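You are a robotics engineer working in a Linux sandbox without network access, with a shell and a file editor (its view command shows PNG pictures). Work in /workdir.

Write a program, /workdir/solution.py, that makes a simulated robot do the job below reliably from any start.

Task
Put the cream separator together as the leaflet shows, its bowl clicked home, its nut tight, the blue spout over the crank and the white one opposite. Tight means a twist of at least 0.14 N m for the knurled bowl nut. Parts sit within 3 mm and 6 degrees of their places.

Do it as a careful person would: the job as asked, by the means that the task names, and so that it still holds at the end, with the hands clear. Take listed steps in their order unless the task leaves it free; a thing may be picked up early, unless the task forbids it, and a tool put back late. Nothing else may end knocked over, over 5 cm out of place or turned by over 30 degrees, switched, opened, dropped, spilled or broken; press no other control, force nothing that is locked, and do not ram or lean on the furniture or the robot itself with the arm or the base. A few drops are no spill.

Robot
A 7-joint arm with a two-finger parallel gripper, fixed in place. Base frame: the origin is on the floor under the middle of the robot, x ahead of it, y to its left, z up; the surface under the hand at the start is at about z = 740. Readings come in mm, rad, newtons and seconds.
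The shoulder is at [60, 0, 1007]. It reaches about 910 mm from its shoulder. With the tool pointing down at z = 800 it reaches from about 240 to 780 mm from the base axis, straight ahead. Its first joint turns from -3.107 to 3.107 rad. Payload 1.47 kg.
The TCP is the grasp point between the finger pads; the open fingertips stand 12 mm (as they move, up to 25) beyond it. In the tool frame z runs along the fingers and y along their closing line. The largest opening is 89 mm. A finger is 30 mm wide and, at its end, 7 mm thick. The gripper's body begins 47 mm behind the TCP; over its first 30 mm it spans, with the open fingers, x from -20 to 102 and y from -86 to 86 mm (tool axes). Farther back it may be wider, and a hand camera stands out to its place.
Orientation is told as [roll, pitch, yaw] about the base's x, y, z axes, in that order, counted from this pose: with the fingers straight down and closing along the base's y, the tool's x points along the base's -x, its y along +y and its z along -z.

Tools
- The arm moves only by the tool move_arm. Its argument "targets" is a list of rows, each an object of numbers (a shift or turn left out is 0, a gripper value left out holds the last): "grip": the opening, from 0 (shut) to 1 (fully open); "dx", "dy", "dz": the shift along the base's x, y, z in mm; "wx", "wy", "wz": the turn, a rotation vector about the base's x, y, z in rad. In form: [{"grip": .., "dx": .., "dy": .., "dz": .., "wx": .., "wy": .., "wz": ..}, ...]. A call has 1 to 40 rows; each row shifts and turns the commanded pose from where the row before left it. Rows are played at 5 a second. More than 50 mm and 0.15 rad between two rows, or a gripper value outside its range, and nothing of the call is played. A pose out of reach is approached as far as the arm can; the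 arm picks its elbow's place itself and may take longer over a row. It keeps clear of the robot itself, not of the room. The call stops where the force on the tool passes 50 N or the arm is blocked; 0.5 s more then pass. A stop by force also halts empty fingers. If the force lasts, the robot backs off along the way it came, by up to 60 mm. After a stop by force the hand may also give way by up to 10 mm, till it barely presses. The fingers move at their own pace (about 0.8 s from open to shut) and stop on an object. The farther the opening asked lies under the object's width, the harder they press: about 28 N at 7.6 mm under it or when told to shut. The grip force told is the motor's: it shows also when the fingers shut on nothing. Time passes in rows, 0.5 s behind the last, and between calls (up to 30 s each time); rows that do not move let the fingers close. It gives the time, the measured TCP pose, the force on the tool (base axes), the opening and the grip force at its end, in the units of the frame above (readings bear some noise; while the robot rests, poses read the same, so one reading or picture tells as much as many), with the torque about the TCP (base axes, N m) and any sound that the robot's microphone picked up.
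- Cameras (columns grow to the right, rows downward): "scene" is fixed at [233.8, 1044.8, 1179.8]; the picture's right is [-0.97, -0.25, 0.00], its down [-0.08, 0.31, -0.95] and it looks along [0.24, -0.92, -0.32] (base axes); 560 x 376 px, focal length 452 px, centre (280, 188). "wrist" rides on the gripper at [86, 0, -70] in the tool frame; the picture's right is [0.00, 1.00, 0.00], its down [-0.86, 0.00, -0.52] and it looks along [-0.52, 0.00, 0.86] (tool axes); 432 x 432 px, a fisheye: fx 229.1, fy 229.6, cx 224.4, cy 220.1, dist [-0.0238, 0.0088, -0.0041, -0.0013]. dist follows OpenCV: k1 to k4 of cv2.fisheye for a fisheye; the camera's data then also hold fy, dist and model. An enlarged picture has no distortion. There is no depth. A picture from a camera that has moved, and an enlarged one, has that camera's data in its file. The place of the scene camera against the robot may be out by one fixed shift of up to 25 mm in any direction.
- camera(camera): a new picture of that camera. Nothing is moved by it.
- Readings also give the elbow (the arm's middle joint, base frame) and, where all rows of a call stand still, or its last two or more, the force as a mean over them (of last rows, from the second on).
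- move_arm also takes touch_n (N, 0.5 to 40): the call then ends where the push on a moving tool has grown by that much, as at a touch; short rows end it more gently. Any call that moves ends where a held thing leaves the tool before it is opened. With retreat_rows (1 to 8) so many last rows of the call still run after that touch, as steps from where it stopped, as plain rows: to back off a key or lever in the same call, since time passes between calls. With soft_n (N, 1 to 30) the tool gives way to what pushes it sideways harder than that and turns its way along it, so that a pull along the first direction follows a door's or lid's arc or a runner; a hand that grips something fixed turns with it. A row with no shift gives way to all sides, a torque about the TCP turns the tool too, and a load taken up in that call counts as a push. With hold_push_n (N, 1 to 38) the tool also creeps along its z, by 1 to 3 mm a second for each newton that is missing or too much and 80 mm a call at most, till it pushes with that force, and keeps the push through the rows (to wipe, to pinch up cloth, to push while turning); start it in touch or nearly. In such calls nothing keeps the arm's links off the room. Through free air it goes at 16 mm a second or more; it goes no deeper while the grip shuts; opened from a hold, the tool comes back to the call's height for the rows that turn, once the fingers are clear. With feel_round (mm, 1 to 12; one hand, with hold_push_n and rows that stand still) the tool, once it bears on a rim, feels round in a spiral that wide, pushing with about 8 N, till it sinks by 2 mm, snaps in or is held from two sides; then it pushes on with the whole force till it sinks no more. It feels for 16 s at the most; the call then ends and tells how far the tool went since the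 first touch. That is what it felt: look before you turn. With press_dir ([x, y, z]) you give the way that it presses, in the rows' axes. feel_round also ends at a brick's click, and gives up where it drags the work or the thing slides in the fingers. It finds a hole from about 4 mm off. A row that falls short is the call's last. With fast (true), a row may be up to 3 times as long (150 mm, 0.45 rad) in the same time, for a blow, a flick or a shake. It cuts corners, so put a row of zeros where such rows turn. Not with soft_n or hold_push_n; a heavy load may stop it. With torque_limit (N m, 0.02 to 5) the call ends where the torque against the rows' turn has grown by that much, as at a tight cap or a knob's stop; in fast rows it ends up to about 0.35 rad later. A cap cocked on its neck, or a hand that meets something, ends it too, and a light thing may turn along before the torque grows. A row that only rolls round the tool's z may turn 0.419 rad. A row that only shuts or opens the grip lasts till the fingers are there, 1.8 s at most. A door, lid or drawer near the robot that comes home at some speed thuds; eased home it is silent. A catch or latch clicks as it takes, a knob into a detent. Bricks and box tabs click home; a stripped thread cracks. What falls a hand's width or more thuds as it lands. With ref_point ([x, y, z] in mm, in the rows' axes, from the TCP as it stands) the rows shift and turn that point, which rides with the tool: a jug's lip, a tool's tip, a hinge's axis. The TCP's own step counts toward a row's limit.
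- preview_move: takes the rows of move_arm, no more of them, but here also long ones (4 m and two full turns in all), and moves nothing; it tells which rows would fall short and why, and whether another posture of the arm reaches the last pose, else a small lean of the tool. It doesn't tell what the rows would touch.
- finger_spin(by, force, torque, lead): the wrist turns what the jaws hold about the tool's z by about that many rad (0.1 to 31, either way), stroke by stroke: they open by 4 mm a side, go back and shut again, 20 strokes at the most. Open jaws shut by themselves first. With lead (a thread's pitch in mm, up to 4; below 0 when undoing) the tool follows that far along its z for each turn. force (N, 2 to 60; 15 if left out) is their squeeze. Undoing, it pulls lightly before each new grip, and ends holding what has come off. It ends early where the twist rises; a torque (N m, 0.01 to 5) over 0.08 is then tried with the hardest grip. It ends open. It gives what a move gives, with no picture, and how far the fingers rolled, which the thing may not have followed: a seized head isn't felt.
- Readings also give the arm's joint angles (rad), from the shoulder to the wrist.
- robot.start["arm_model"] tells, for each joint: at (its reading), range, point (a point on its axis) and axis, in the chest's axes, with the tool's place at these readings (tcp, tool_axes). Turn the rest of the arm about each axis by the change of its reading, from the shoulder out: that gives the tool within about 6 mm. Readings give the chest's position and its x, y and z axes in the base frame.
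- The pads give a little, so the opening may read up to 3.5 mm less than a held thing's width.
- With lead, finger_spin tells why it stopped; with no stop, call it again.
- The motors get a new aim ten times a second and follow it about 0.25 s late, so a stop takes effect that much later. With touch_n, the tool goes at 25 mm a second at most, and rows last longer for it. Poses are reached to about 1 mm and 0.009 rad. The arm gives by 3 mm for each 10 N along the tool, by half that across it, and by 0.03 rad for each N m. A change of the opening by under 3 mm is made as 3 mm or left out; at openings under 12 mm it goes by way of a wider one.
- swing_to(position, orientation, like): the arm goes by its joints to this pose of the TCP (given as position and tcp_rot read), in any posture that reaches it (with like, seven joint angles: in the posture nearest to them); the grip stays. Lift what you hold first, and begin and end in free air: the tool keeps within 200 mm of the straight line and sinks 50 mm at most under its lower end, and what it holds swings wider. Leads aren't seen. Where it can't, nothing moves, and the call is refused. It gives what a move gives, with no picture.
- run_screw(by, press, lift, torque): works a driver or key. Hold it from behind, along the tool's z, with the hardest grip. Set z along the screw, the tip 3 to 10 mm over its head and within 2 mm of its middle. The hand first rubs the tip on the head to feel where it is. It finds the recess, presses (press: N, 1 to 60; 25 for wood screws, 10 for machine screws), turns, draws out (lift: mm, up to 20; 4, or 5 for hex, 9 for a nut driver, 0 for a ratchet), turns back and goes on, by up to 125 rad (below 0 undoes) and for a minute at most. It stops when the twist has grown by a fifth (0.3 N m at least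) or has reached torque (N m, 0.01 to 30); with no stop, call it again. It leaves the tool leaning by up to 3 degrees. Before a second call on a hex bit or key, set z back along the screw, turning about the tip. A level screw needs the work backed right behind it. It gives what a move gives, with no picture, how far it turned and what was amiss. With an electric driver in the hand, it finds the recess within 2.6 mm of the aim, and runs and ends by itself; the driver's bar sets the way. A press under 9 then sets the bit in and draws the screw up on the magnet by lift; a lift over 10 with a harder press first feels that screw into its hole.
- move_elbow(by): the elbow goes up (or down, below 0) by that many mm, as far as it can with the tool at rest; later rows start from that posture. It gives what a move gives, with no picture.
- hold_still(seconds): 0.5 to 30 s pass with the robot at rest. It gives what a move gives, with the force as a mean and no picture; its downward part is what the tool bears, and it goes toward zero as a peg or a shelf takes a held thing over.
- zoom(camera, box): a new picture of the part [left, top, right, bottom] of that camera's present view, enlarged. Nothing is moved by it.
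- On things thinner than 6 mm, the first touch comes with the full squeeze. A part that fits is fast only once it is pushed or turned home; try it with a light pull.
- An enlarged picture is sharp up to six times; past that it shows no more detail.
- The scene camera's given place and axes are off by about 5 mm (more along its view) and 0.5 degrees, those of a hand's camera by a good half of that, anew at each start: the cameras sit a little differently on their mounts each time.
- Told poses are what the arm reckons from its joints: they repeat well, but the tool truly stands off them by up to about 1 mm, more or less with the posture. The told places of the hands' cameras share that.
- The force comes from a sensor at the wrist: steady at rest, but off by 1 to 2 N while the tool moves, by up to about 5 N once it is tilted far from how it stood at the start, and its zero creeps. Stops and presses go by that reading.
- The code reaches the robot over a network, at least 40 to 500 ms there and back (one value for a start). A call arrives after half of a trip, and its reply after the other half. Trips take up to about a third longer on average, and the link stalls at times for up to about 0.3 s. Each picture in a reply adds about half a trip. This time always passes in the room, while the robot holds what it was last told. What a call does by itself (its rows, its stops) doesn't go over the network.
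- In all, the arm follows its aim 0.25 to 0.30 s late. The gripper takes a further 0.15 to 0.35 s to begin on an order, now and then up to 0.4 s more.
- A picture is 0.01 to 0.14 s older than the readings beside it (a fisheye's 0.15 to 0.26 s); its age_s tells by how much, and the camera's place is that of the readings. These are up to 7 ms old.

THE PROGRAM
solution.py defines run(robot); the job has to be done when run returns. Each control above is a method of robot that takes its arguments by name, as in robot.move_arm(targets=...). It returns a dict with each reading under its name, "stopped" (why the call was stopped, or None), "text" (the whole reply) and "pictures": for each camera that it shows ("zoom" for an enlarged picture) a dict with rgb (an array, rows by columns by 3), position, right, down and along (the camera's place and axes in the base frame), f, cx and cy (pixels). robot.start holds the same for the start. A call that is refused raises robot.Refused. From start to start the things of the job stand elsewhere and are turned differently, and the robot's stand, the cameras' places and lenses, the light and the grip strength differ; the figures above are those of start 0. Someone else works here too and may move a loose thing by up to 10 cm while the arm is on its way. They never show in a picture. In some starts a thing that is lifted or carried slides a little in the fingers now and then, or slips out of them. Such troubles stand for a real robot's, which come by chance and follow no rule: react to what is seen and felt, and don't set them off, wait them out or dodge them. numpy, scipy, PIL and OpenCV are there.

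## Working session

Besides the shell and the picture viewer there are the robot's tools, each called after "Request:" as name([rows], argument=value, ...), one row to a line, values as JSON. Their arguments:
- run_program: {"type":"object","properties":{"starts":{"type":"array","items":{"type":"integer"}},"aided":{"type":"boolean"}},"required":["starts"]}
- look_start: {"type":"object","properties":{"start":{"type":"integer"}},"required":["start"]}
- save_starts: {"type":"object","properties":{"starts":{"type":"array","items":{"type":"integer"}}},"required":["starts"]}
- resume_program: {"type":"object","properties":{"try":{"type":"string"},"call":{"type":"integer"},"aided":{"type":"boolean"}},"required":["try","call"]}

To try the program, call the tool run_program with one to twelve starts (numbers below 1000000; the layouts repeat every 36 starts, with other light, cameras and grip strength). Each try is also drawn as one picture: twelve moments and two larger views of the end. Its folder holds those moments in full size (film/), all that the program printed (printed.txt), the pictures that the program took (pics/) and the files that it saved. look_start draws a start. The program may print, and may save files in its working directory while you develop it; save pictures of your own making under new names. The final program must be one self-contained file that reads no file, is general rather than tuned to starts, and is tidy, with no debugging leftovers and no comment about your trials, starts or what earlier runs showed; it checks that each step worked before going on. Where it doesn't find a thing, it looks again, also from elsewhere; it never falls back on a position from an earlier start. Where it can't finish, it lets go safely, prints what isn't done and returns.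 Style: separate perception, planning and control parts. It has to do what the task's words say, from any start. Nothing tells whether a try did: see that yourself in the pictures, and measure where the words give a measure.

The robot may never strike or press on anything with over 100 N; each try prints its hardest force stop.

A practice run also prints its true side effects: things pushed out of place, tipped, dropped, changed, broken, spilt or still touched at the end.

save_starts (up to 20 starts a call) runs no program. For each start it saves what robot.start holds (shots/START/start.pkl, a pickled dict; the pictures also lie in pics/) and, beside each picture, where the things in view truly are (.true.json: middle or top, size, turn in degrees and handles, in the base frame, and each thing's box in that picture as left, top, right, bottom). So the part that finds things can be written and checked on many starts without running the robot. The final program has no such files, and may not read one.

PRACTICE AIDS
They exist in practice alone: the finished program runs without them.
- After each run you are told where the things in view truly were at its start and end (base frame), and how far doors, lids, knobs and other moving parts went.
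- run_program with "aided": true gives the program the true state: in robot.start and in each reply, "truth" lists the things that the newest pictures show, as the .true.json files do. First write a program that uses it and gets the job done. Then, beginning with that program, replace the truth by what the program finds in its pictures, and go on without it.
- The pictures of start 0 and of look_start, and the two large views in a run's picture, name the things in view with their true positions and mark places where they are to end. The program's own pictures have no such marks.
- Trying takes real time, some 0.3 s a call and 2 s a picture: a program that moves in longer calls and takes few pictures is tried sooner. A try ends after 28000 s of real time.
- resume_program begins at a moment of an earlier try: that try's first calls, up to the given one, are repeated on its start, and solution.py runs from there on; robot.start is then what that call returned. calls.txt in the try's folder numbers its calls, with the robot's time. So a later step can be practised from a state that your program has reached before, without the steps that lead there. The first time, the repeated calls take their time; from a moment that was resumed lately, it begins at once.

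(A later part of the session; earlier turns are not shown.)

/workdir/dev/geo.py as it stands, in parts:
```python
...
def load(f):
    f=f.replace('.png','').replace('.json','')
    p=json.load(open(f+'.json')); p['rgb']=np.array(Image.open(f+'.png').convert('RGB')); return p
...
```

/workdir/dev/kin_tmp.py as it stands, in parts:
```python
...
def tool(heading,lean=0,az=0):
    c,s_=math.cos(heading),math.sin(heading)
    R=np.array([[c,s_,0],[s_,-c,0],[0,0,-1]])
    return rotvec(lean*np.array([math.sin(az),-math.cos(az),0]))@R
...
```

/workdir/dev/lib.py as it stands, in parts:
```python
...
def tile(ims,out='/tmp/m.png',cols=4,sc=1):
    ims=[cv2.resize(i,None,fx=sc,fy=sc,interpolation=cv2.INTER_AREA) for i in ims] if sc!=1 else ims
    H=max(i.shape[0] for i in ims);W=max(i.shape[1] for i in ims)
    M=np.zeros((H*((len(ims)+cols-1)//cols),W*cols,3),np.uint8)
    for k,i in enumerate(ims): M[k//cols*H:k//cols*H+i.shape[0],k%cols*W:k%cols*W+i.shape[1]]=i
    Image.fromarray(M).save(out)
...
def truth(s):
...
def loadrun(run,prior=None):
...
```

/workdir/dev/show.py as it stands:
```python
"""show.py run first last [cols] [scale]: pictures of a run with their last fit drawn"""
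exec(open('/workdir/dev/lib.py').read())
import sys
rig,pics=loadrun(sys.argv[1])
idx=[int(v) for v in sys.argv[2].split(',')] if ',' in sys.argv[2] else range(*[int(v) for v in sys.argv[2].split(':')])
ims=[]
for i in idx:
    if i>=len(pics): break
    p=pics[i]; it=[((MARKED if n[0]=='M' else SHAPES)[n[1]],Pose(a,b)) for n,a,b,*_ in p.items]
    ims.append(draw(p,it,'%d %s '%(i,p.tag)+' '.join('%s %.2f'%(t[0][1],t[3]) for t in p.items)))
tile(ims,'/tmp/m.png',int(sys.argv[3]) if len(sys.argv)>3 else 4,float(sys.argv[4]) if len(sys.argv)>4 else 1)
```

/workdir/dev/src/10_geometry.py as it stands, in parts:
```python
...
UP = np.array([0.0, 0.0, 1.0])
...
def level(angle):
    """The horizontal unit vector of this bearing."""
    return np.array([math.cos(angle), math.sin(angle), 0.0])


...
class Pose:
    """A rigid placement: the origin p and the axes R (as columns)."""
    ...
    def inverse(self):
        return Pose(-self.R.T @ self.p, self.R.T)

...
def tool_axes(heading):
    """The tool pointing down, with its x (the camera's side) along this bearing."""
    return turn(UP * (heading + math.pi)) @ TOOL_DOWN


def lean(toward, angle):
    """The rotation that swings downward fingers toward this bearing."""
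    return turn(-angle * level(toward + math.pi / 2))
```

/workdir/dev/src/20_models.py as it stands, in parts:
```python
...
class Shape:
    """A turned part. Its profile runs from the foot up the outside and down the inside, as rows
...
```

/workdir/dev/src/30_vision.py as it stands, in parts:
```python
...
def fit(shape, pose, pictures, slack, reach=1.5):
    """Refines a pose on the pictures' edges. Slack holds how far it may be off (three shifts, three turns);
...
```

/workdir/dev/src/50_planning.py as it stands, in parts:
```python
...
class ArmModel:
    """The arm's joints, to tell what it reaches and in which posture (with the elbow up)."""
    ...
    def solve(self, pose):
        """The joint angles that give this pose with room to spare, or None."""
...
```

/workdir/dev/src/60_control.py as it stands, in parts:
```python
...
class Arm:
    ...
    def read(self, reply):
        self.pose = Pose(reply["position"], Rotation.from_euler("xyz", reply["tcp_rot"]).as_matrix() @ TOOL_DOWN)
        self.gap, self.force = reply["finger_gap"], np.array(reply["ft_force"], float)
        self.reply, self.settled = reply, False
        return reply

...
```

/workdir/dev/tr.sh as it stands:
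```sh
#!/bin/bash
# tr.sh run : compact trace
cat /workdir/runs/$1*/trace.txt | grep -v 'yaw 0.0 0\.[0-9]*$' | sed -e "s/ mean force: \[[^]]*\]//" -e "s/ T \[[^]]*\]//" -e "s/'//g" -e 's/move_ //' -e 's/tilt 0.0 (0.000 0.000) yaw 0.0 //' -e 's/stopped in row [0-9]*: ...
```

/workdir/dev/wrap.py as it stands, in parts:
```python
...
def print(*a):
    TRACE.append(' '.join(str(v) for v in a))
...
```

Request:
resume_program(try="034_start0", call=448)

```text
start 0: the program ran to its end; ended at 1156 s after 102 calls; force stops 0; side effects: none; picture: runs/035_start0/film.png
truly, at the start (base frame, mm): bowl ring middle [382.0, 241.0, 753.0], turned -85.0 degrees; disc carrier middle [695.0, 445.0, 762.0], turned 166.0 degrees; separator disc middle [489.0, 449.0, 771.0], turned -92.0 degrees; separator disc middle [487.0, 379.0, 771.0], turned -92.0 degrees; separator disc middle [484.0, 309.0, 771.0], turned -92.0 degrees; separator disc middle [481.0, 239.0, 771.0], turned -92.0 degrees; separator disc middle [573.0, 446.0, 771.0], turned -92.0 degrees; separator disc middle [570.0, 376.0, 771.0], turned -92.0 degrees; separator disc middle [568.0, 306.0, 771.0], turned -92.0 degrees; top disc middle [565.0, 236.0, 777.0], turned -92.0 degrees; bowl hood middle [363.0, 513.0, 768.0], turned -34.0 degrees; skim milk spout middle [480.0, -233.0, 764.0], turned 102.0 degrees; cream spout middle [425.0, -469.0, 756.0], turned 175.0 degrees; float chamber middle [663.0, -139.0, 763.0], turned -8.0 degrees; milk float middle [378.0, 12.0, 750.0], turned 79.0 degrees; milk tank middle [714.0, -445.0, 784.0], turned 153.0 degrees
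truly, at the end (base frame, mm): skim milk spout middle [529.0, 34.0, 892.0], turned -89.0 degrees; cream spout middle [531.0, -35.0, 922.0], turned -90.0 degrees; float chamber middle [530.0, -1.0, 955.0], turned 34.0 degrees; milk tank middle [530.0, 0.0, 1015.0], turned -115.0 degrees; tap plug middle [530.0, -1.0, 1035.0], turned -139.0 degrees
truly, parts that move: separator crank turns from 0 (shut) to 360 (open) degrees: 0 at the start, 0 to 0 on the way, 0 at the end
! chamber gap 6.0 [-0.3  0.1 -1.2] [-0.01, -0.02, 0.02]
! chamber foot 192.31432251409126 [-0.3  0.3  0.2]
! seated chamber [  0.12  -0.98 191.96] tilt 0.1 (-0.001 -0.001) yaw 131.4 0.33 0.93
! float gap 12.9 [-0.1  0.3 -0.6] [-0.02, -0.01, 0.03]
! float foot 214.99324375213632 [-0.6  0.3  0.7]
! seated float [ -0.7    0.1  214.57] tilt 0.2 (0.000 -0.004) yaw 44.9 0.81 0.94
! tank gap 6.0 [-0.4  0.2 -2.6] [-0.01, 0.12, 0.02]
! tank foot 231.92717372978984 [-0.6  0.  -1.7]
! seated tank [  0.16  -0.1  230.83] tilt 0.1 (-0.001 -0.000) yaw -178.3 0.61 0.92
! plug gap 21.6 [-0.1  0.2 -1.2] [-0.01, -0.01, 0.03]
! plug foot 244.0323248212237 [-0.3  0.   0. ]
! seated plug [ -0.23  -0.44 243.4 ] tilt 0.5 (0.002 0.008) yaw 43.2 0.25 0.81
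```

```bash
cd /workdir && dev/tr.sh 035 200 | grep -v picture | tail -130; python3 dev/show.py 035 0:36 6 0.55
```

```text
 #438 {d: [0.0, 0.0, 0.0], g: 0.0} t1002 [637.0, -168.5, 792.7] F [-0.3, 0.2, -0.3] gap 6.0 27.2
 #439 {d: [0.0, 0.0, 20.0]} t1003 [636.9, -168.0, 812.5] F [-0.4, 0.3, -1.1] gap 6.0 28.0 
 #440 {d: [0.0, 0.0, 50.0]} t1004 [637.0, -168.0, 862.3] F [-0.3, 0.1, -1.2] gap 6.0 27.3 
! chamber gap 6.0 [-0.3  0.1 -1.2] [-0.01, -0.02, 0.02]
in hand [ -0.08 -40.35  52.78] -> [ -0.28 -40.2   52.42] turn [ 0.1  -0.02  0.  ] share 0.91 world [ 663.75 -138.32  809.91] tilt 0.1 (-0.001 -0.002) yaw 0.1 tool-told [ 0.34 -0.78 -0.06]
 #442 {d: [0.0, 0.0, 178.2]} t1008 [636.7, -168.2, 1040.4] F [0.1, 0.8, -1.7] gap 6.0 27.1 
 #443 swing {} t1009 [530.7, -38.9, 1040.5] F [-0.2, 0.1, -1.3] gap 6.0 27.4 
 #444 {d: [0.0, 0.0, -25.0]} t1011 [530.3, -39.4, 1016.7] F [-0.3, 0.2, -0.8] gap 6.0 27.5 
in hand [ -0.28 -40.2   52.42] -> [ -0.26 -40.25  52.39] turn [ 0.04  0.07 -0.  ] share 0.91 world [530.58   0.89 964.14] tilt 0.3 (-0.004 -0.003) yaw 41.4 tool-told [ 0.42 -0.11 -0.3 ]
err [-0.57 -0.35  0.  ]
 #446 {d: [-0.4, -0.2, 0.1]} t1014 [530.2, -39.6, 1016.4] F [-0.2, 0.1, -1.1] gap 6.0 26.8 
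in hand [ -0.26 -40.25  52.39] -> [ -0.29 -40.25  52.39] turn [ 0.01 -0.02 -0.  ] share 0.91 world [529.87   0.36 963.46] tilt 0.3 (0.006 -0.000) yaw 41.4 tool-told [ 0.3  -0.26 -0.53]
err [0.14 0.18 0.  ]
 #448 {touch_n: 3, d: [0.0, 0.0, -13.5]} t1017 [529.5, -40.1, 1002.3] F [-0.3, 0.3, -1.1] gap 6.0 27.3 
foot 209.9
in hand [ -0.29 -40.25  52.39] -> [ -0.27 -40.26  52.4 ] turn [ 0.01  0.02 -0.  ] share 0.90 world [529.06  -0.03 949.66] tilt 0.3 (0.005 -0.000) yaw 41.4 tool-told [ 0.19 -0.16 -0.22]
 #450 {touch_n: 3, d: [0.0, 0.0, -24.0]} t1021 [530.2, -40.2, 984.7] F [-0.3, 0.3, 0.2] gap 6.0 27.4 TOUCH
foot 192.3
! chamber foot 192.31432251409126 [-0.3  0.3  0.2]
in hand [ -0.29 -40.25  52.39] -> [ -0.26 -40.29  52.33] turn [ 0.08  0.04 -0.  ] share 0.90 world [530.17  -0.12 932.43] tilt 0.2 (0.003 -0.002) yaw 41.4 tool-told [ 0.5  -0.22  0.04]
 #452 {d: [0.0, 0.0, 0.0], g: 12.3} t1024 [530.2, -40.2, 984.7] F [-0.3, 0.2, -0.1] gap 12.0 0.0
 #453 {d: [0.0, 0.0, 69.2]} t1025 [529.5, -40.2, 1053.9] F [-0.3, 0.2, -0.7] gap 12.0 0.0 
! seated chamber [  0.12  -0.98 191.96] tilt 0.1 (-0.001 -0.001) yaw 131.4 0.33 0.93
 #455 hold_ {seconds: 0.5} t1027 [529.6, -40.1, 1053.9] F [-0.2, 0.0, -0.3] gap 12.0 0.1
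== checkpoint chamber call 455
-- float choice [0.79 0.   0.  ] room 35.0
 #456 {d: [0.0, 0.0, 0.0], g: 29.0} t1030 [529.6, -40.1, 1053.9] F [-0.4, 0.2, -0.4] gap 28.8 0.0
 #457 swing {} t1032 [377.9, 12.0, 1043.9] F [-0.3, 0.2, -0.3] gap 28.8 0.0 
 #458 {d: [0.0, 0.0, -202.7]} t1034 [377.5, 11.8, 841.3] F [-0.4, 0.2, -0.1] gap 28.8 0.1 
seen [378.11  12.18 740.  ] free [377.92  12.01 739.52] was [378.  12. 740.] 0.83 0.86
 #460 {d: [0.1, 0.2, -43.0]} t1037 [377.4, 12.6, 798.2] F [-0.3, 0.3, -0.1] gap 28.8 0.0 
 #461 {touch_n: 4, d: [0.0, 0.0, -22.7]} t1039 [377.7, 12.1, 775.8] F [-0.4, 0.1, -0.2] gap 28.8 0.0 
short by 0.3568475604101877
seen [377.73  12.04 740.  ] free [377.74  12.04 740.01] was [378.11  12.18 740.  ] 0.70 0.88
 #463 {d: [0.0, 0.0, 0.0], g: 0.0} t1042 [377.7, 12.1, 776.0] F [-0.4, 0.1, -0.2] gap 12.9 27.7
 #464 {d: [0.0, 0.0, 20.0]} t1043 [377.9, 12.2, 795.9] F [-0.3, 0.2, -0.6] gap 12.9 27.7 
 #465 {d: [0.0, 0.0, 50.0]} t1045 [378.0, 12.2, 846.0] F [-0.1, 0.3, -0.6] gap 12.9 27.8 
! float gap 12.9 [-0.1  0.3 -0.6] [-0.02, -0.01, 0.03]
in hand [ 0.05 -0.01 36.  ] -> [-0.06 -0.11 35.69] turn [-0.05  0.05  0.  ] share 0.94 world [378.04  12.06 809.62] tilt 0.1 (-0.002 -0.001) yaw 0.1 tool-told [ 0.13 -0.11 -0.68]
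 #467 {d: [0.0, 0.0, 209.5]} t1048 [377.8, 11.9, 1055.1] F [-0.2, 0.0, -0.2] gap 12.9 27.8 
 #468 swing {} t1050 [530.5, 0.8, 1055.0] F [-0.2, 0.3, -0.4] gap 12.9 27.9 
 #469 {d: [0.0, 0.0, -25.0]} t1051 [529.6, 0.6, 1030.4] F [-0.2, 0.0, -0.3] gap 12.9 27.7 
in hand [-0.06 -0.11 35.69] -> [ 0.65 -0.15 35.73] turn [-0.1  -1.82 -0.01] share 0.70 world [530.31   0.34 993.95] tilt 1.8 (0.031 0.006) yaw -45.1 tool-told [ 0.12 -0.23 -0.72]
err [-0.29  0.2   0.  ]
 #471 {d: [-1.4, -0.0, -0.0]} t1053 [528.2, 0.5, 1029.0] F [-0.2, 0.1, -0.3] gap 12.9 27.9 
in hand [ 0.65 -0.15 35.73] -> [ 0.46 -0.12 36.03] turn [ 0.01 -0.24  0.  ] share 0.71 world [530.16   0.56 993.5 ] tilt 0.3 (0.004 -0.003) yaw -45.0 tool-told [ 0.47 -0.18  0.5 ]
err [-0.15 -0.02  0.  ]
 #473 {touch_n: 3, d: [0.0, 0.0, -24.8]} t1056 [528.7, 0.7, 1005.0] F [-0.2, 0.2, -0.3] gap 12.9 28.1 
foot 229.0
in hand [ 0.46 -0.12 36.03] -> [-0.12 -0.11 35.74] turn [ 0.11  1.85 -0.  ] share 0.95 world [529.84   0.45 969.39] tilt 1.6 (-0.028 -0.004) yaw -45.0 tool-told [ 0.25 -0.47  0.12]
 #475 {touch_n: 3, d: [0.0, 0.0, -24.0]} t1060 [529.4, 0.9, 991.0] F [-0.6, 0.3, 0.7] gap 12.9 27.4 TOUCH
foot 215.0
! float foot 214.99324375213632 [-0.6  0.3  0.7]
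in hand [ 0.46 -0.12 36.03] -> [-0.58 -0.07 35.72] turn [-0.13  0.25 -0.  ] share 0.81 world [530.17   0.69 954.91] tilt 0.0 (0.000 0.000) yaw -45.0 tool-told [ 0.34 -0.38 -0.37]
 #477 {d: [0.0, 0.0, 0.0], g: 24.2} t1062 [528.6, 0.5, 990.9] F [-0.3, 0.2, -0.2] gap 24.8 0.1
 #478 {d: [0.0, 0.0, 60.7]} t1064 [528.1, 0.8, 1051.1] F [-0.3, 0.2, -0.4] gap 24.8 0.1 
! seated float [ -0.7    0.1  214.57] tilt 0.2 (0.000 -0.004) yaw 44.9 0.81 0.94
 #480 hold_ {seconds: 0.5} t1066 [528.3, 0.9, 1051.4] F [-0.3, 0.2, -0.1] gap 24.8 0.1
== checkpoint float call 480
-- tank choice [-1.6  0.  -1. ] room 101.9
 #481 {d: [0.0, 0.0, 0.0], g: 17.0} t1068 [528.4, 0.8, 1051.4] F [-0.3, 0.2, -0.2] gap 16.8 0.1
 #482 swing {} t1071 [553.0, -375.4, 1046.7] F [-0.2, 0.2, -0.1] gap 16.8 0.0 
 #483 {d: [85.9, -65.6, -139.1]} t1073 [639.2, -441.7, 908.7] F [-0.3, 0.4, -0.2] gap 16.8 0.1 
seen [ 715.13 -444.    740.  ] free [ 715.01 -444.1   740.49] was [ 715. -444.  740.] 0.52 0.86
 #485 {d: [0.1, 0.0, -43.0]} t1076 [639.2, -442.8, 863.9] F [-0.4, 0.2, 0.1] gap 16.8 0.1 
 #486 {touch_n: 4, d: [0.0, 0.0, -42.0]} t1079 [638.8, -442.4, 821.6] F [-0.5, 0.2, -0.1] gap 16.8 0.0 
short by -0.7737295650525766
seen [ 715.01 -443.98  740.  ] free [ 714.85 -444.13  740.3 ] was [ 715.13 -444.    740.  ] 0.44 0.79
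 #488 {d: [0.0, 0.0, 0.0], g: 0.0} t1082 [638.8, -442.3, 821.8] F [-0.3, 0.4, -0.1] gap 6.0 27.7
 #489 {d: [0.0, 0.0, 20.0]} t1084 [638.4, -441.9, 841.6] F [-0.3, 0.4, -2.5] gap 6.0 27.7 
 #490 {d: [0.0, 0.0, 50.0]} t1086 [639.3, -441.4, 893.2] F [-0.4, 0.2, -2.6] gap 6.0 27.7 
! tank gap 6.0 [-0.4  0.2 -2.6] [-0.01, 0.12, 0.02]
in hand [ -0.12 -64.07  91.64] -> [ -0.24 -64.33  90.45] turn [ 0.68 -0.07  0.01] share 0.84 world [ 715.18 -443.61  811.66] tilt 0.5 (-0.009 0.001) yaw 0.0 tool-told [-0.19 -0.48 -0.74]
 #492 {d: [-86.0, 65.7, 207.8]} t1090 [553.2, -376.7, 1099.5] F [-0.4, 0.3, -2.5] gap 6.0 27.8 
 #493 swing {} t1092 [530.7, -74.5, 1100.3] F [-0.2, 0.3, -2.4] gap 6.0 27.3 
 #494 {d: [0.0, 0.0, -25.0]} t1093 [530.7, -74.6, 1075.9] F [-0.6, 0.2, -2.1] gap 6.0 27.7 
in hand [ -0.24 -64.33  90.45] -> [ -0.22 -64.34  90.48] turn [-0.    0.01 -0.  ] share 0.87 world [530.05   0.11 993.39] tilt 0.1 (0.000 -0.001) yaw 91.7 tool-told [-0.07 -0.76 -1.09]
err [-0.03  0.42  0.  ]
 #496 {d: [-0.0, 0.5, 0.1]} t1096 [530.4, -74.2, 1075.4] F [-0.4, 0.3, -2.3] gap 6.0 27.9 
in hand [ -0.22 -64.34  90.48] -> [ -0.2  -64.32  90.46] turn [-0.  0. -0.] share 0.87 world [530.06   1.   993.91] tilt 0.1 (0.000 -0.001) yaw 91.7 tool-told [ 0.22 -0.26 -0.08]
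err [-0.05 -0.46  0.  ]
 #498 {d: [-0.1, -0.4, 0.1]} t1098 [530.6, -74.4, 1076.2] F [-0.5, 0.3, -2.4] gap 6.0 27.4 
in hand [ -0.2  -64.32  90.46] -> [ -0.12 -64.26  90.36] turn [-0.02  0.01 -0.  ] share 0.87 world [530.03   0.28 993.64] tilt 0.3 (-0.000 0.005) yaw 91.7 tool-told [-0.08 -0.26 -0.83]
err [-0.02  0.26  0.  ]
 #500 {touch_n: 3, d: [0.0, 0.0, -8.2]} t1101 [530.6, -74.8, 1067.7] F [-0.5, 0.2, -2.4] gap 6.0 27.5 
foot 246.0
in hand [ -0.12 -64.26  90.36] -> [ -0.27 -64.37  90.54] turn [ 0.04 -0.01  0.  ] share 0.86 world [530.39   0.47 985.5 ] tilt 0.2 (-0.000 0.003) yaw 91.7 tool-told [ 0.43  0.16 -0.34]
 #502 {touch_n: 3, d: [0.0, 0.0, -24.0]} t1104 [530.3, -74.6, 1053.5] F [-0.6, 0.0, -1.7] gap 6.0 27.6 TOUCH
foot 231.9
! tank foot 231.92717372978984 [-0.6  0.  -1.7]
in hand [ -0.12 -64.26  90.36] -> [ -0.14 -64.36  90.23] turn [ 0.11  0.   -0.  ] share 0.87 world [530.07   0.6  971.58] tilt 0.1 (0.000 0.002) yaw 91.7 tool-told [ 0.3   0.11 -0.4 ]
 #504 {d: [0.0, 0.0, 0.0], g: 13.4} t1107 [530.4, -74.5, 1053.7] F [-0.4, 0.1, -0.1] gap 12.9 0.1
 #505 {d: [0.0, 0.0, 80.0]} t1108 [529.7, -75.0, 1133.4] F [-0.4, 0.4, -0.6] gap 12.9 0.0 
! seated tank [  0.16  -0.1  230.83] tilt 0.1 (-0.001 -0.000) yaw -178.3 0.61 0.92
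 #507 hold_ {seconds: 0.5} t1111 [529.8, -75.0, 1133.3] F [-0.4, 0.2, -0.1] gap 12.9 0.1
== checkpoint tank call 507
-- plug choice [0.82 0.   0.  ] room 25.3
 #508 {d: [0.0, 0.0, 0.0], g: 39.6} t1114 [529.8, -75.0, 1133.3] F [-0.5, 0.2, 0.0] gap 40.0 0.1
 #509 swing {} t1117 [562.2, 165.9, 1122.9] F [-0.4, 0.1, -0.1] gap 40.0 0.1 
 #510 {d: [0.0, 0.0, -185.8]} t1120 [561.7, 167.1, 936.7] F [-0.4, 0.2, -0.2] gap 40.0 0.0 
seen [561.92 167.19 752.  ] free [562.48 167.78 753.76] was [562. 167. 752.] 0.64 0.78
 #512 {d: [-0.1, 0.2, -43.0]} t1122 [562.0, 166.9, 894.6] F [-0.1, 0.1, -0.4] gap 40.0 0.1 
 #513 {touch_n: 4, d: [0.0, 0.0, -33.0]} t1125 [562.5, 167.3, 861.3] F [-0.4, 0.3, -0.2] gap 40.0 0.0 
short by 0.3294624366833432
seen [561.81 166.86 752.  ] free [562.54 167.58 753.28] was [561.92 167.19 752.  ] 0.53 0.68
 #515 {d: [0.0, 0.0, 0.0], g: 0.0} t1128 [562.5, 167.3, 861.4] F [-0.2, 0.2, -0.2] gap 21.6 27.6
 #516 {d: [0.0, 0.0, 20.0]} t1129 [561.6, 167.0, 881.4] F [-0.4, 0.1, -0.9] gap 21.6 27.8 
 #517 {d: [0.0, 0.0, 50.0]} t1130 [561.8, 166.9, 931.3] F [-0.1, 0.2, -1.2] gap 21.6 28.1 
! plug gap 21.6 [-0.1  0.2 -1.2] [-0.01, -0.01, 0.03]
in hand [ -1.01  -0.21 109.4 ] -> [  0.92  -0.36 108.85] turn [ 0.16  1.1  -0.  ] share 0.78 world [562.53 168.34 822.29] tilt 1.1 (-0.010 -0.016) yaw 0.0 tool-told [ 0.35  0.36 -0.17]
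 #519 {d: [0.0, 0.0, 276.8]} t1134 [561.7, 167.4, 1207.5] F [-0.1, 0.3, -1.2] gap 21.6 28.2 
 #520 swing {} t1136 [531.1, 0.3, 1208.1] F [-0.2, 0.3, -0.8] gap 21.6 27.4 
 #521 {d: [0.0, 0.0, -25.0]} t1137 [531.0, 0.8, 1182.1] F [-0.4, 0.2, -1.0] gap 21.6 27.8 
in hand [  0.92  -0.36 108.85] -> [ -1.71  -0.4  108.85] turn [-0.01 -1.53 -0.  ] share 0.73 world [ 527.44    0.95 1073.48] tilt 1.6 (0.029 -0.000) yaw -46.8 tool-told [ 0.22 -0.    0.18]
err [ 2.57 -0.42  0.  ]
 #523 {d: [-0.5, -0.4, 0.1]} t1139 [530.3, 0.5, 1183.2] F [-0.5, 0.4, -0.7] gap 21.6 27.5 
in hand [ -1.71  -0.4  108.85] -> [ -1.52  -0.42 108.26] turn [-0.05 -0.18 -0.  ] share 0.67 world [ 529.79    0.2  1074.81] tilt 0.2 (0.004 0.002) yaw -46.8 tool-told [ 0.06 -0.32 -0.12]
err [0.22 0.33 0.  ]
 #525 {touch_n: 3, d: [0.0, 0.0, -64.5]} t1144 [530.7, 0.1, 1118.2] F [-0.3, 0.1, -0.8] gap 21.6 28.0 
foot 269.9
in hand [ -1.52  -0.42 108.26] -> [  1.35  -0.33 108.84] turn [0.03 1.97 0.01] share 0.79 world [ 533.13   -0.17 1008.97] tilt 1.7 (-0.030 0.002) yaw -46.8 tool-told [ 0.14 -0.2  -0.41]
 #527 {touch_n: 3, d: [0.0, 0.0, -45.0]} t1148 [530.8, 0.2, 1092.3] F [-0.3, 0.0, 0.0] gap 21.6 27.4 TOUCH
foot 244.0
! plug foot 244.0323248212237 [-0.3  0.   0. ]
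in hand [ -1.52  -0.42 108.26] -> [  0.87  -0.37 108.44] turn [0.07 1.42 0.01] share 0.74 world [533.05  -0.11 983.46] tilt 1.2 (-0.021 0.001) yaw -46.8 tool-told [ 0.44 -0.28 -0.41]
 #529 {d: [0.0, 0.0, 0.0], g: 34.2} t1152 [530.8, 0.2, 1092.2] F [-0.6, 0.0, -0.2] gap 34.5 0.1
 #530 {d: [0.0, 0.0, 71.0]} t1153 [530.5, 0.0, 1162.5] F [-0.2, 0.3, -0.1] gap 34.5 0.0 
! seated plug [ -0.23  -0.44 243.4 ] tilt 0.5 (0.002 0.008) yaw 43.2 0.25 0.81
 #532 hold_ {seconds: 0.5} t1155 [530.2, 0.1, 1162.7] F [-0.4, -0.1, -0.3] gap 34.5 0.0
== checkpoint plug call 532
```

View /tmp/m.png

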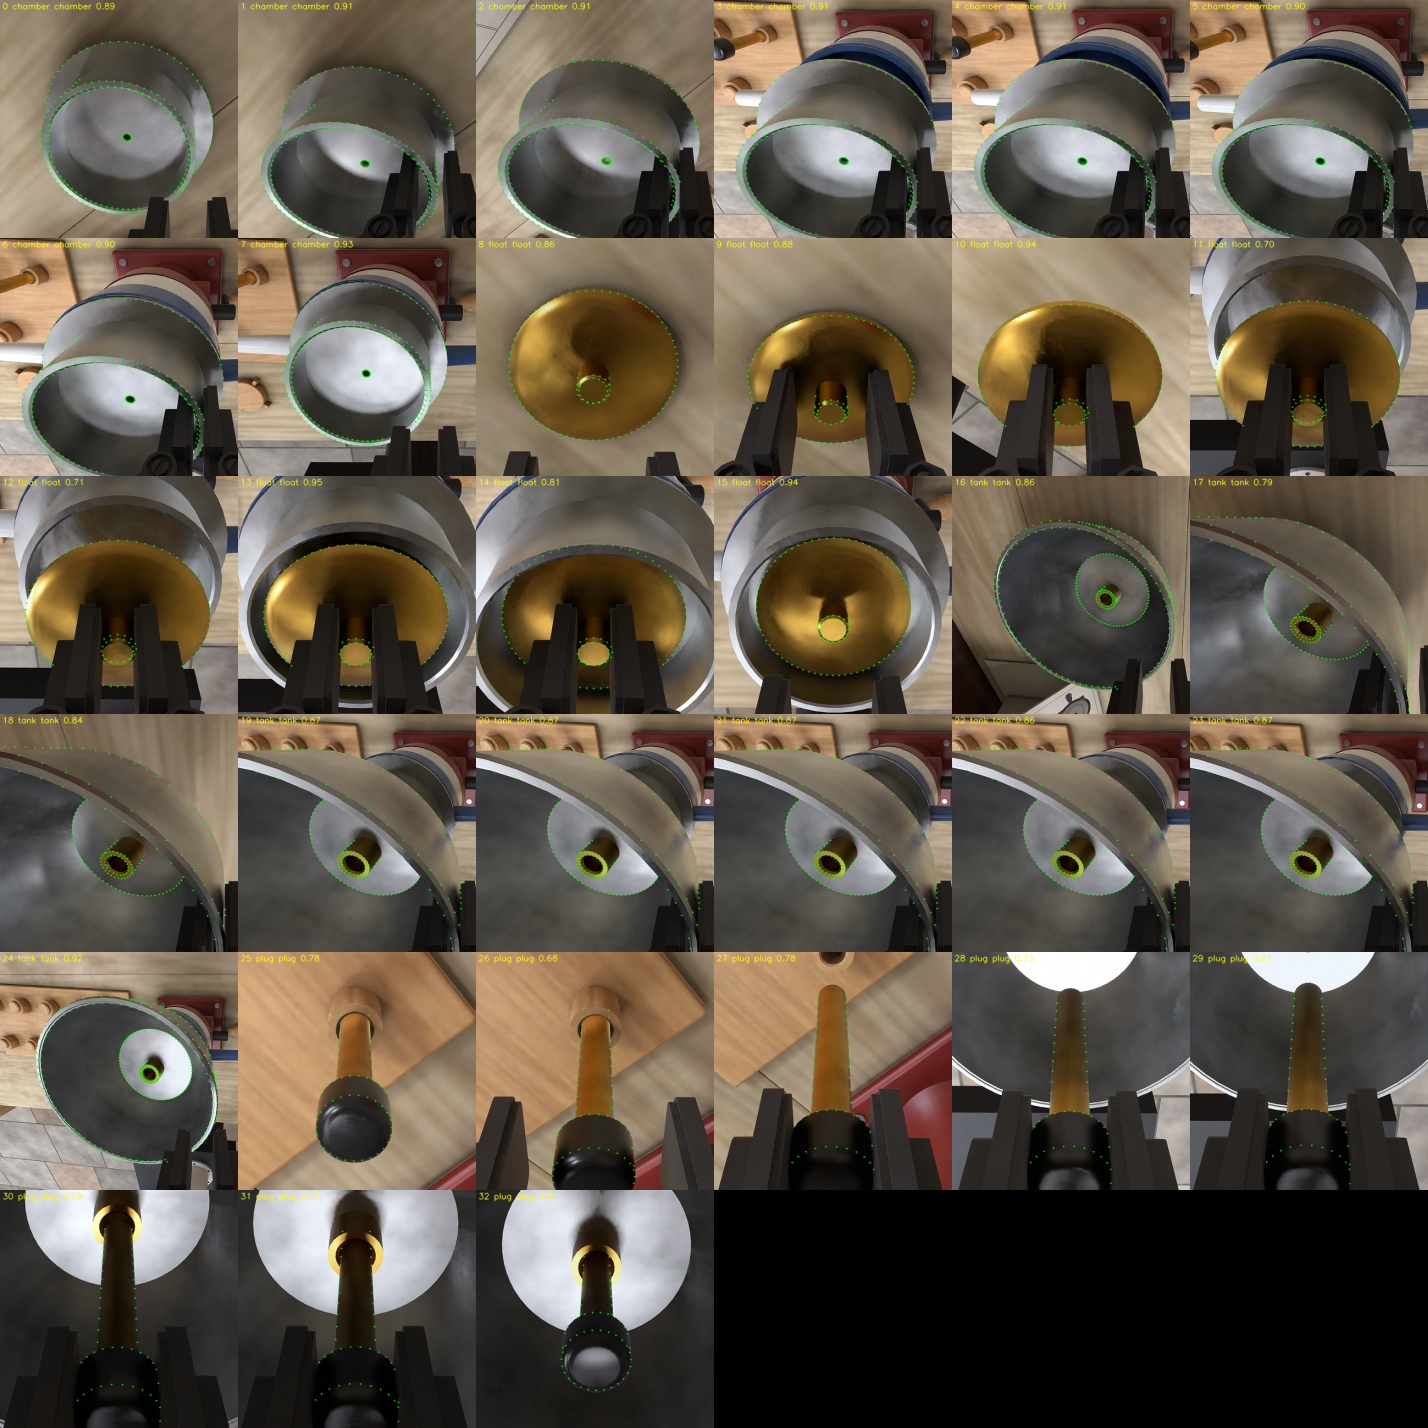

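View /workdir/runs/035_start0/film.png

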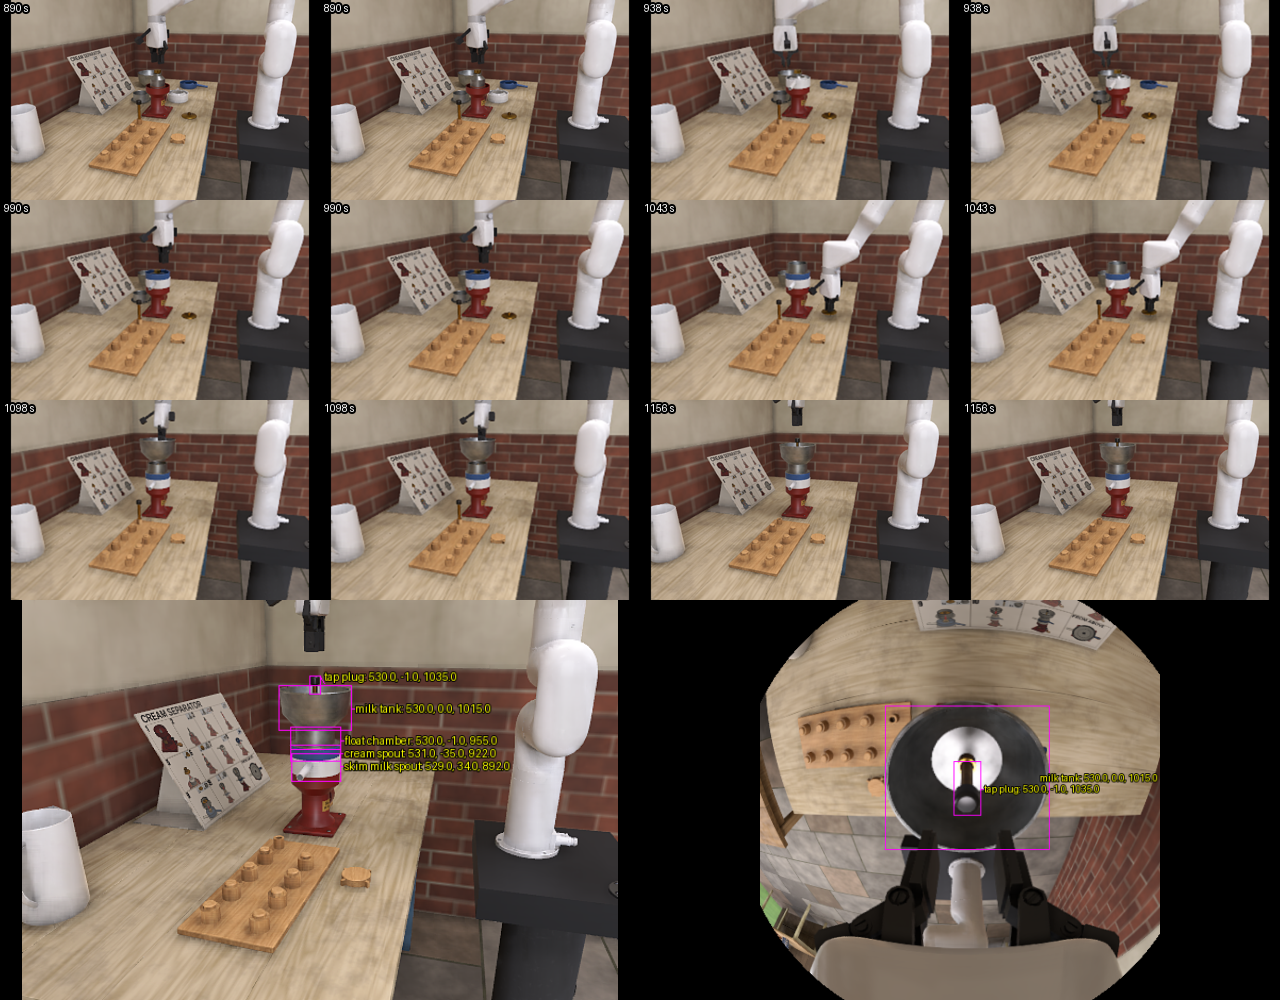

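```bash
cd /workdir
python3 dev/show.py 035 25,27,30,32 4 0.9
```

```text
(no output)
```

View /tmp/m.png

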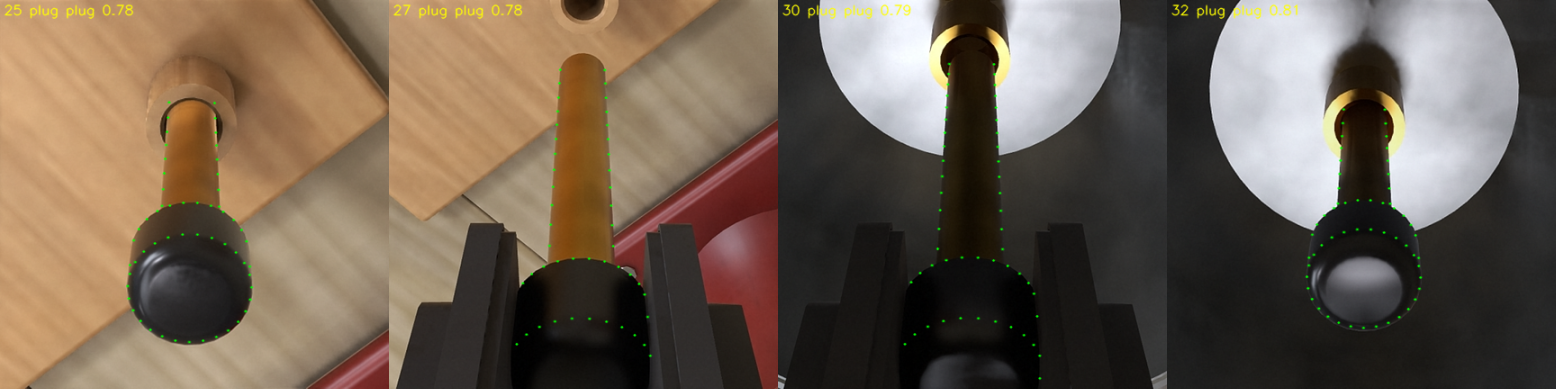

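```bash
cd /workdir && ls runs/035_start0/pics | head -5; ls runs/035_start0/pics | wc -l; grep -l "ring" runs/0[12]*/trace.txt; dev/tr.sh 027 170 | head -60; cat > /tmp/t.py <<'E'
exec(open('/workdir/dev/lib.py').read())
st=pickle.load(open('/workdir/shots/0/start.pkl','rb'))
m=ArmModel(st); print(m.limits.T)
for d in (330,360,400,430):
    a=-0.55
    place=m.shoulder*[1,1,0]+d*level(a)+1070*UP
    print(d,m.solve(Pose(place,lean(a,0.3)@tool_axes(a))))
E
python3 /tmp/t.py
```

```text
521_zoom.json
521_zoom.png
524_zoom.json
524_zoom.png
528_zoom.json
66
runs/011_start0/trace.txt
runs/012_start0/trace.txt
runs/014_start0/trace.txt
runs/015_start0/trace.txt
runs/026_start0/trace.txt
runs/027_start0/trace.txt
 #58 picture 0
! ring [379.62 252.75 752.  ] tilt 20.3 (-0.215 0.271) yaw 1.1 0.9727879453845009
0.6709228357757971
 #59 {d: [19.5, -26.7, -12.2], g: 17.0} t138 [399.3, 228.1, 799.4] F [-0.1, 0.0, -0.1] gap 16.8 0.0 
goal [398.3  229.22 783.17]
 #60 {touch_n: 2, d: [-1.0, 1.2, -15.9]} t140 [399.0, 230.3, 783.1] F [0.0, 0.1, 0.0] gap 16.8 0.0 
 #61 {d: [0.0, 0.0, 0.0], g: 0.0} t142 [398.8, 229.8, 782.9] F [-0.2, 0.0, -0.2] gap 8.1 28.0
 #62 {d: [0.0, 0.0, 20.0]} t144 [398.3, 229.5, 803.1] F [0.1, 0.0, 0.0] gap 8.1 27.7 
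 #63 {d: [0.0, 0.0, 50.0]} t145 [398.1, 229.3, 852.7] F [-0.3, -0.3, -0.2] gap 8.1 28.2 
 #64 picture 1
in hand [ -0.7  -26.77  33.65] -> [ -0.27 -26.87  32.82] turn [ 0.04 -0.63  0.06] share 0.97 world [379.63 252.99 822.6 ] tilt 20.2 (-0.206 0.276) yaw 1.3 tool-told [ 0.4
 #65 {d: [0.0, 0.0, 174.9]} t148 [398.4, 229.5, 1027.4] F [-0.2, 0.1, -0.5] gap 8.1 28.0 
 #66 swing {} t150 [530.3, -37.9, 1013.1] F [-0.1, 0.2, 0.1] gap 8.1 28.5 
 #67 {d: [0.0, 0.0, -34.4]} t151 [530.2, -37.8, 979.2] F [-0.6, 0.0, 0.0] gap 8.1 28.0 
 #68 picture 2
in hand [ -0.27 -26.87  32.82] -> [ -0.28 -26.85  32.88] turn [-0.13 -0.01  0.  ] share 0.95 world [530.17   0.65 960.83] tilt 0.2 (-0.002 0.003) yaw -38.9 tool-told [ 0.
err [-0.16 -0.11  0.  ]
 #69 hold_ {seconds: 0.5} t154 [530.1, -37.6, 978.8] F [-0.2, 0.3, 0.2] gap 8.1 28.1
== checkpoint ringover call 69
 #70 picture 3
in hand [ -0.28 -26.85  32.88] -> [ -0.28 -26.83  32.88] turn [-0.04  0.   -0.  ] share 0.94 world [530.18   0.55 960.83] tilt 0.2 (-0.002 0.004) yaw -38.9 tool-told [ 0.
 #71 {touch_n: 3, d: [0.0, 3.2, -70.6]} t159 [530.4, -34.1, 908.3] F [-0.2, 0.2, 0.0] gap 8.1 28.0 
 #72 picture 4
in hand [ -0.28 -26.83  32.88] -> [ -0.25 -26.82  32.88] turn [-0.07  0.01 -0.  ] share 0.87 world [530.24   2.3  887.02] tilt 5.1 (0.003 0.090) yaw -38.7 tool-told [ 0.0
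 #73 {touch_n: 2, d: [-0.2, -0.3, -9.6]} t162 [530.3, -34.6, 899.8] F [-0.1, 0.2, 0.6] gap 8.1 27.7 TOUCH
 #74 picture 5
in hand [ -0.25 -26.82  32.88] -> [ -0.26 -26.81  32.92] turn [-0.03 -0.02  0.01] share 0.88 world [530.46   2.05 878.2 ] tilt 5.2 (0.004 0.090) yaw -38.7 tool-told [ 0.4
 #75 {touch_n: 2, d: [-0.0, -1.8, 0.0]} t164 [530.0, -36.6, 899.5] F [-0.3, 0.1, 0.1] gap 8.1 27.9 
 #76 picture 6
in hand [ -0.26 -26.81  32.92] -> [ -0.28 -26.82  32.98] turn [-0.03  0.   -0.  ] share 0.86 world [529.88   0.5  878.23] tilt 5.2 (0.003 0.091) yaw -38.7 tool-told [ 0.1
 #77 {d: [0.0, 0.0, 0.0], g: 15.0} t167 [530.1, -36.3, 899.5] F [-0.2, 0.2, 0.1] gap 14.7 0.0
 #78 {d: [-0.2, -10.7, 28.0]} t168 [529.9, -47.4, 928.3] F [-0.1, 0.3, 0.1] gap 14.7 0.0 
 #79 {d: [0.0, 0.0, 30.0]} t169 [529.4, -47.1, 957.6] F [-0.1, -0.1, 0.0] gap 14.7 0.2 
 #80 picture 7
! ring [529.86   0.1  873.45] tilt 0.1 (0.002 -0.001) yaw -0.0 0.8469135319183867
! [ -0.15  -0.43 133.45]
 #81 hold_ {seconds: 0.5} t172 [529.4, -47.2, 957.7] F [-0.2, 0.2, 0.1] gap 14.7 0.0
== checkpoint ring call 81
[[-3.05 -2.02 -3.05 -0.05 -3.05 -1.66 -3.05]
 [ 3.05  2.06  3.05  3.16  3.05  3.11  3.05]]
330 [-0.55 -0.77  0.    2.48 -0.    1.13  0.  ]
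360 [-0.55 -0.65  0.    2.41 -0.    1.08  0.  ]
400 [-0.55 -0.51  0.    2.32 -0.    1.03  0.  ]
430 [-0.55 -0.4   0.    2.24 -0.    1.01  0.  ]
```

```bash
cd /workdir && cat > /tmp/t.py <<'E'
exec(open('/workdir/dev/lib.py').read())
ims=[]
for run in ('015','027'):
    rig,pics=loadrun(run)
    for i,p in enumerate(pics[:4]):
        print(run,i,p.tag,p.n,p.rgb.shape,p.tool.p,p.gap); ims.append(p.rgb)
tile(ims,cols=4,sc=0.9)
E
python3 /tmp/t.py
```

```text
015 0 ring 61 (432, 432, 3) [380.97 241.46 828.19] 84.0
015 1 ring 64 (432, 432, 3) [381.97 241.06 767.59] 84.0
015 2 ring 71 (432, 432, 3) [530.71   0.96 977.06] 62.1
027 0  58 (432, 432, 3) [379.82 254.54 810.72] 80.0
027 1  64 (432, 432, 3) [398.52 229.73 852.62] 8.1
027 2  68 (432, 432, 3) [530.29 -37.82 978.78] 8.1
027 3  70 (432, 432, 3) [530.29 -37.9  978.79] 8.1
```

View /tmp/m.png

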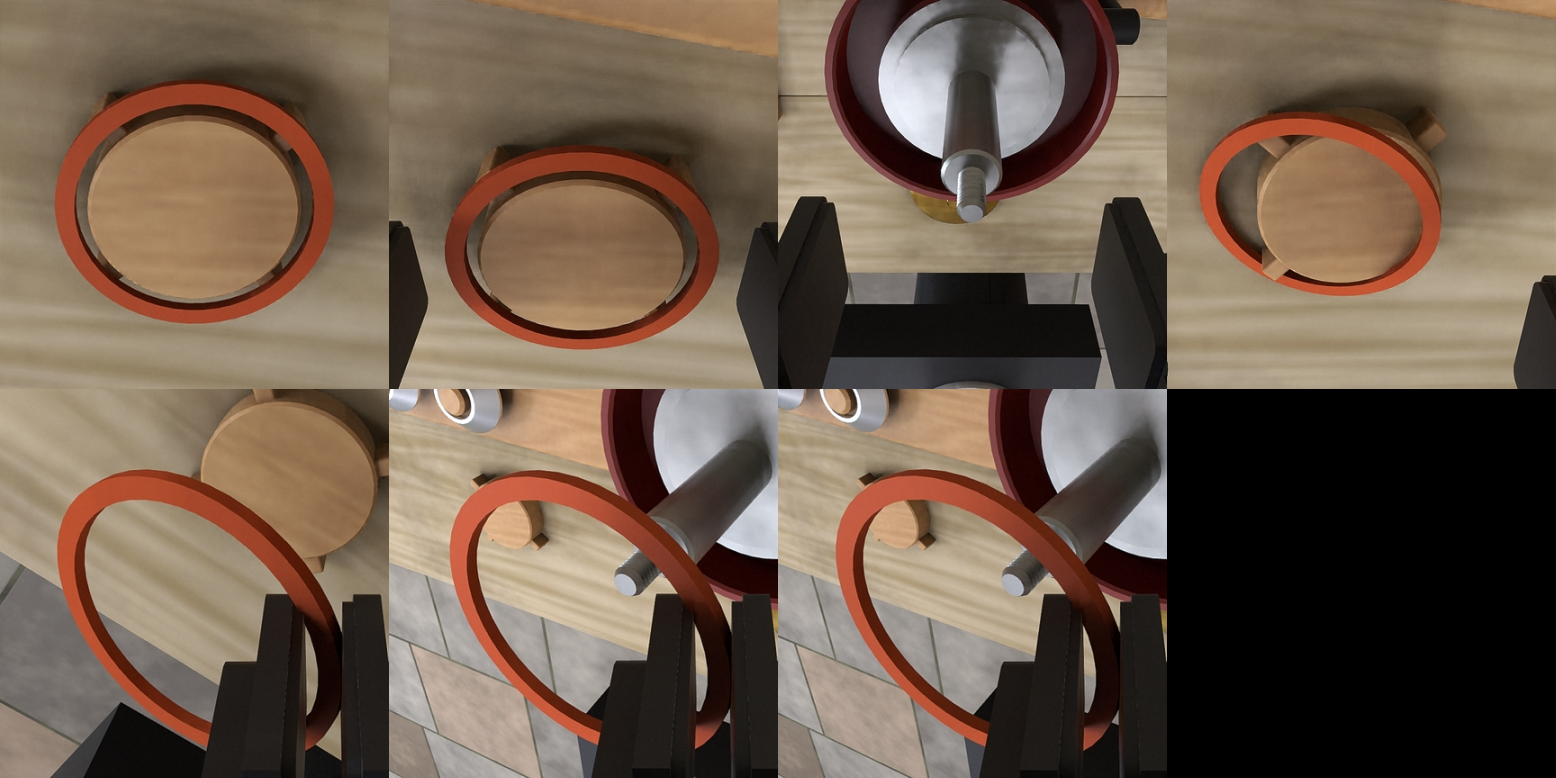

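```bash
cd /workdir && cat > /tmp/t.py <<'E'
exec(open('/workdir/dev/lib.py').read())
rig,pics=loadrun('035')
for rows in ([(0,0,0,None),(5.8,0,1,None)],[(0,0,0,None),(4.8,0,0,None),(5.8,1,1,None)],[(0,0,0,None),(4.5,0,0,None),(5.8,2,1,None)]):
    sh=Shape(rows+[(5.8, 22, 0, "brass"), (5.8, 88, 0, None), (10.8, 88, 1, "black"),(10.8, 100.7, 0, None), (8, 105, 0, "black"), (0, 105, 0, None)])
    held=Pose([-0.2,-0.3,109.0],pics[27].tool.R.T)
    for i in (27,28,29,30):
        p=pics[i]; pose,share=fit(sh,p.tool@held,[p],[1,1,1,.02,.02,0],1.5)
        h=p.tool.inverse()@pose; print(i,h.p,h.axis*57.3,'%.2f'%share)
far={}
for s in range(20):
    for n,c,t in truth(s): far.setdefault(n,[]).append((math.hypot(c[0]-60,c[1]),c[0],c[1]))
for n,v in far.items():
    v=np.array(v); print(n,len(v),v.min(0),v.max(0))
st=pickle.load(open('/workdir/shots/0/start.pkl','rb')); m=ArmModel(st)
for z in (770,800,860):
    print(z,[max([d for d in range(500,1000,5) if m.solve(Pose([60+d,0,z],lean(0,t)@tool_axes(0))) is not None]) for t in (0,.15,.3,.45,.6)])
E
python3 /tmp/t.py
```

```text
27 [ -1.03  -0.37 107.88] [  0.65   0.15 -57.3 ] 0.89
28 [ -1.51  -0.37 108.84] [  0.43   0.15 -57.3 ] 0.86
29 [ -1.33  -0.41 108.46] [  0.51   0.09 -57.3 ] 0.79
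30 [ -1.04  -0.35 108.09] [  0.56   0.13 -57.3 ] 0.86
27 [ -0.63  -0.37 108.  ] [  0.35   0.15 -57.3 ] 0.91
28 [ -1.1   -0.38 108.96] [  0.12   0.12 -57.3 ] 0.85
29 [ -0.92  -0.4  108.56] [  0.22   0.08 -57.3 ] 0.79
30 [ -0.66  -0.33 108.25] [  0.25   0.12 -57.3 ] 0.86
27 [ -0.23  -0.36 108.15] [  0.04   0.15 -57.3 ] 0.92
28 [ -0.65  -0.38 109.  ] [ -0.17   0.11 -57.3 ] 0.85
29 [ -0.49  -0.41 108.66] [ -0.08   0.08 -57.3 ] 0.80
30 [ -0.26  -0.34 108.37] [ -0.05   0.12 -57.3 ] 0.89
ring 20 [325.86 324.   124.  ] [481.05 497.   366.  ]
carrier 20 [ 291.49  314.   -143.  ] [795.37 797.   464.  ]
disc 140 [433.38 438.   135.  ] [793.42 713.   545.  ]
top disc 20 [509.19 534.   129.  ] [673.2 710.  335. ]
hood 20 [428.8 316.  299. ] [712.58 529.   612.  ]
white spout 20 [ 354.67  319.92 -271.4 ] [637.09 639.37 103.09]
blue spout 20 [ 463.41  346.55 -563.93] [ 762.22  578.92 -303.6 ]
chamber 20 [ 461.85  487.   -326.  ] [737.71 776.     4.  ]
float 20 [318.23 378.   -75.  ] [845.27 851.   367.  ]
tank 20 [ 638.16  554.   -535.  ] [ 875.6  791.  -336. ]
770 [720, 755, 790, 815, 840]
800 [720, 755, 790, 820, 845]
860 [710, 750, 785, 820, 845]
```

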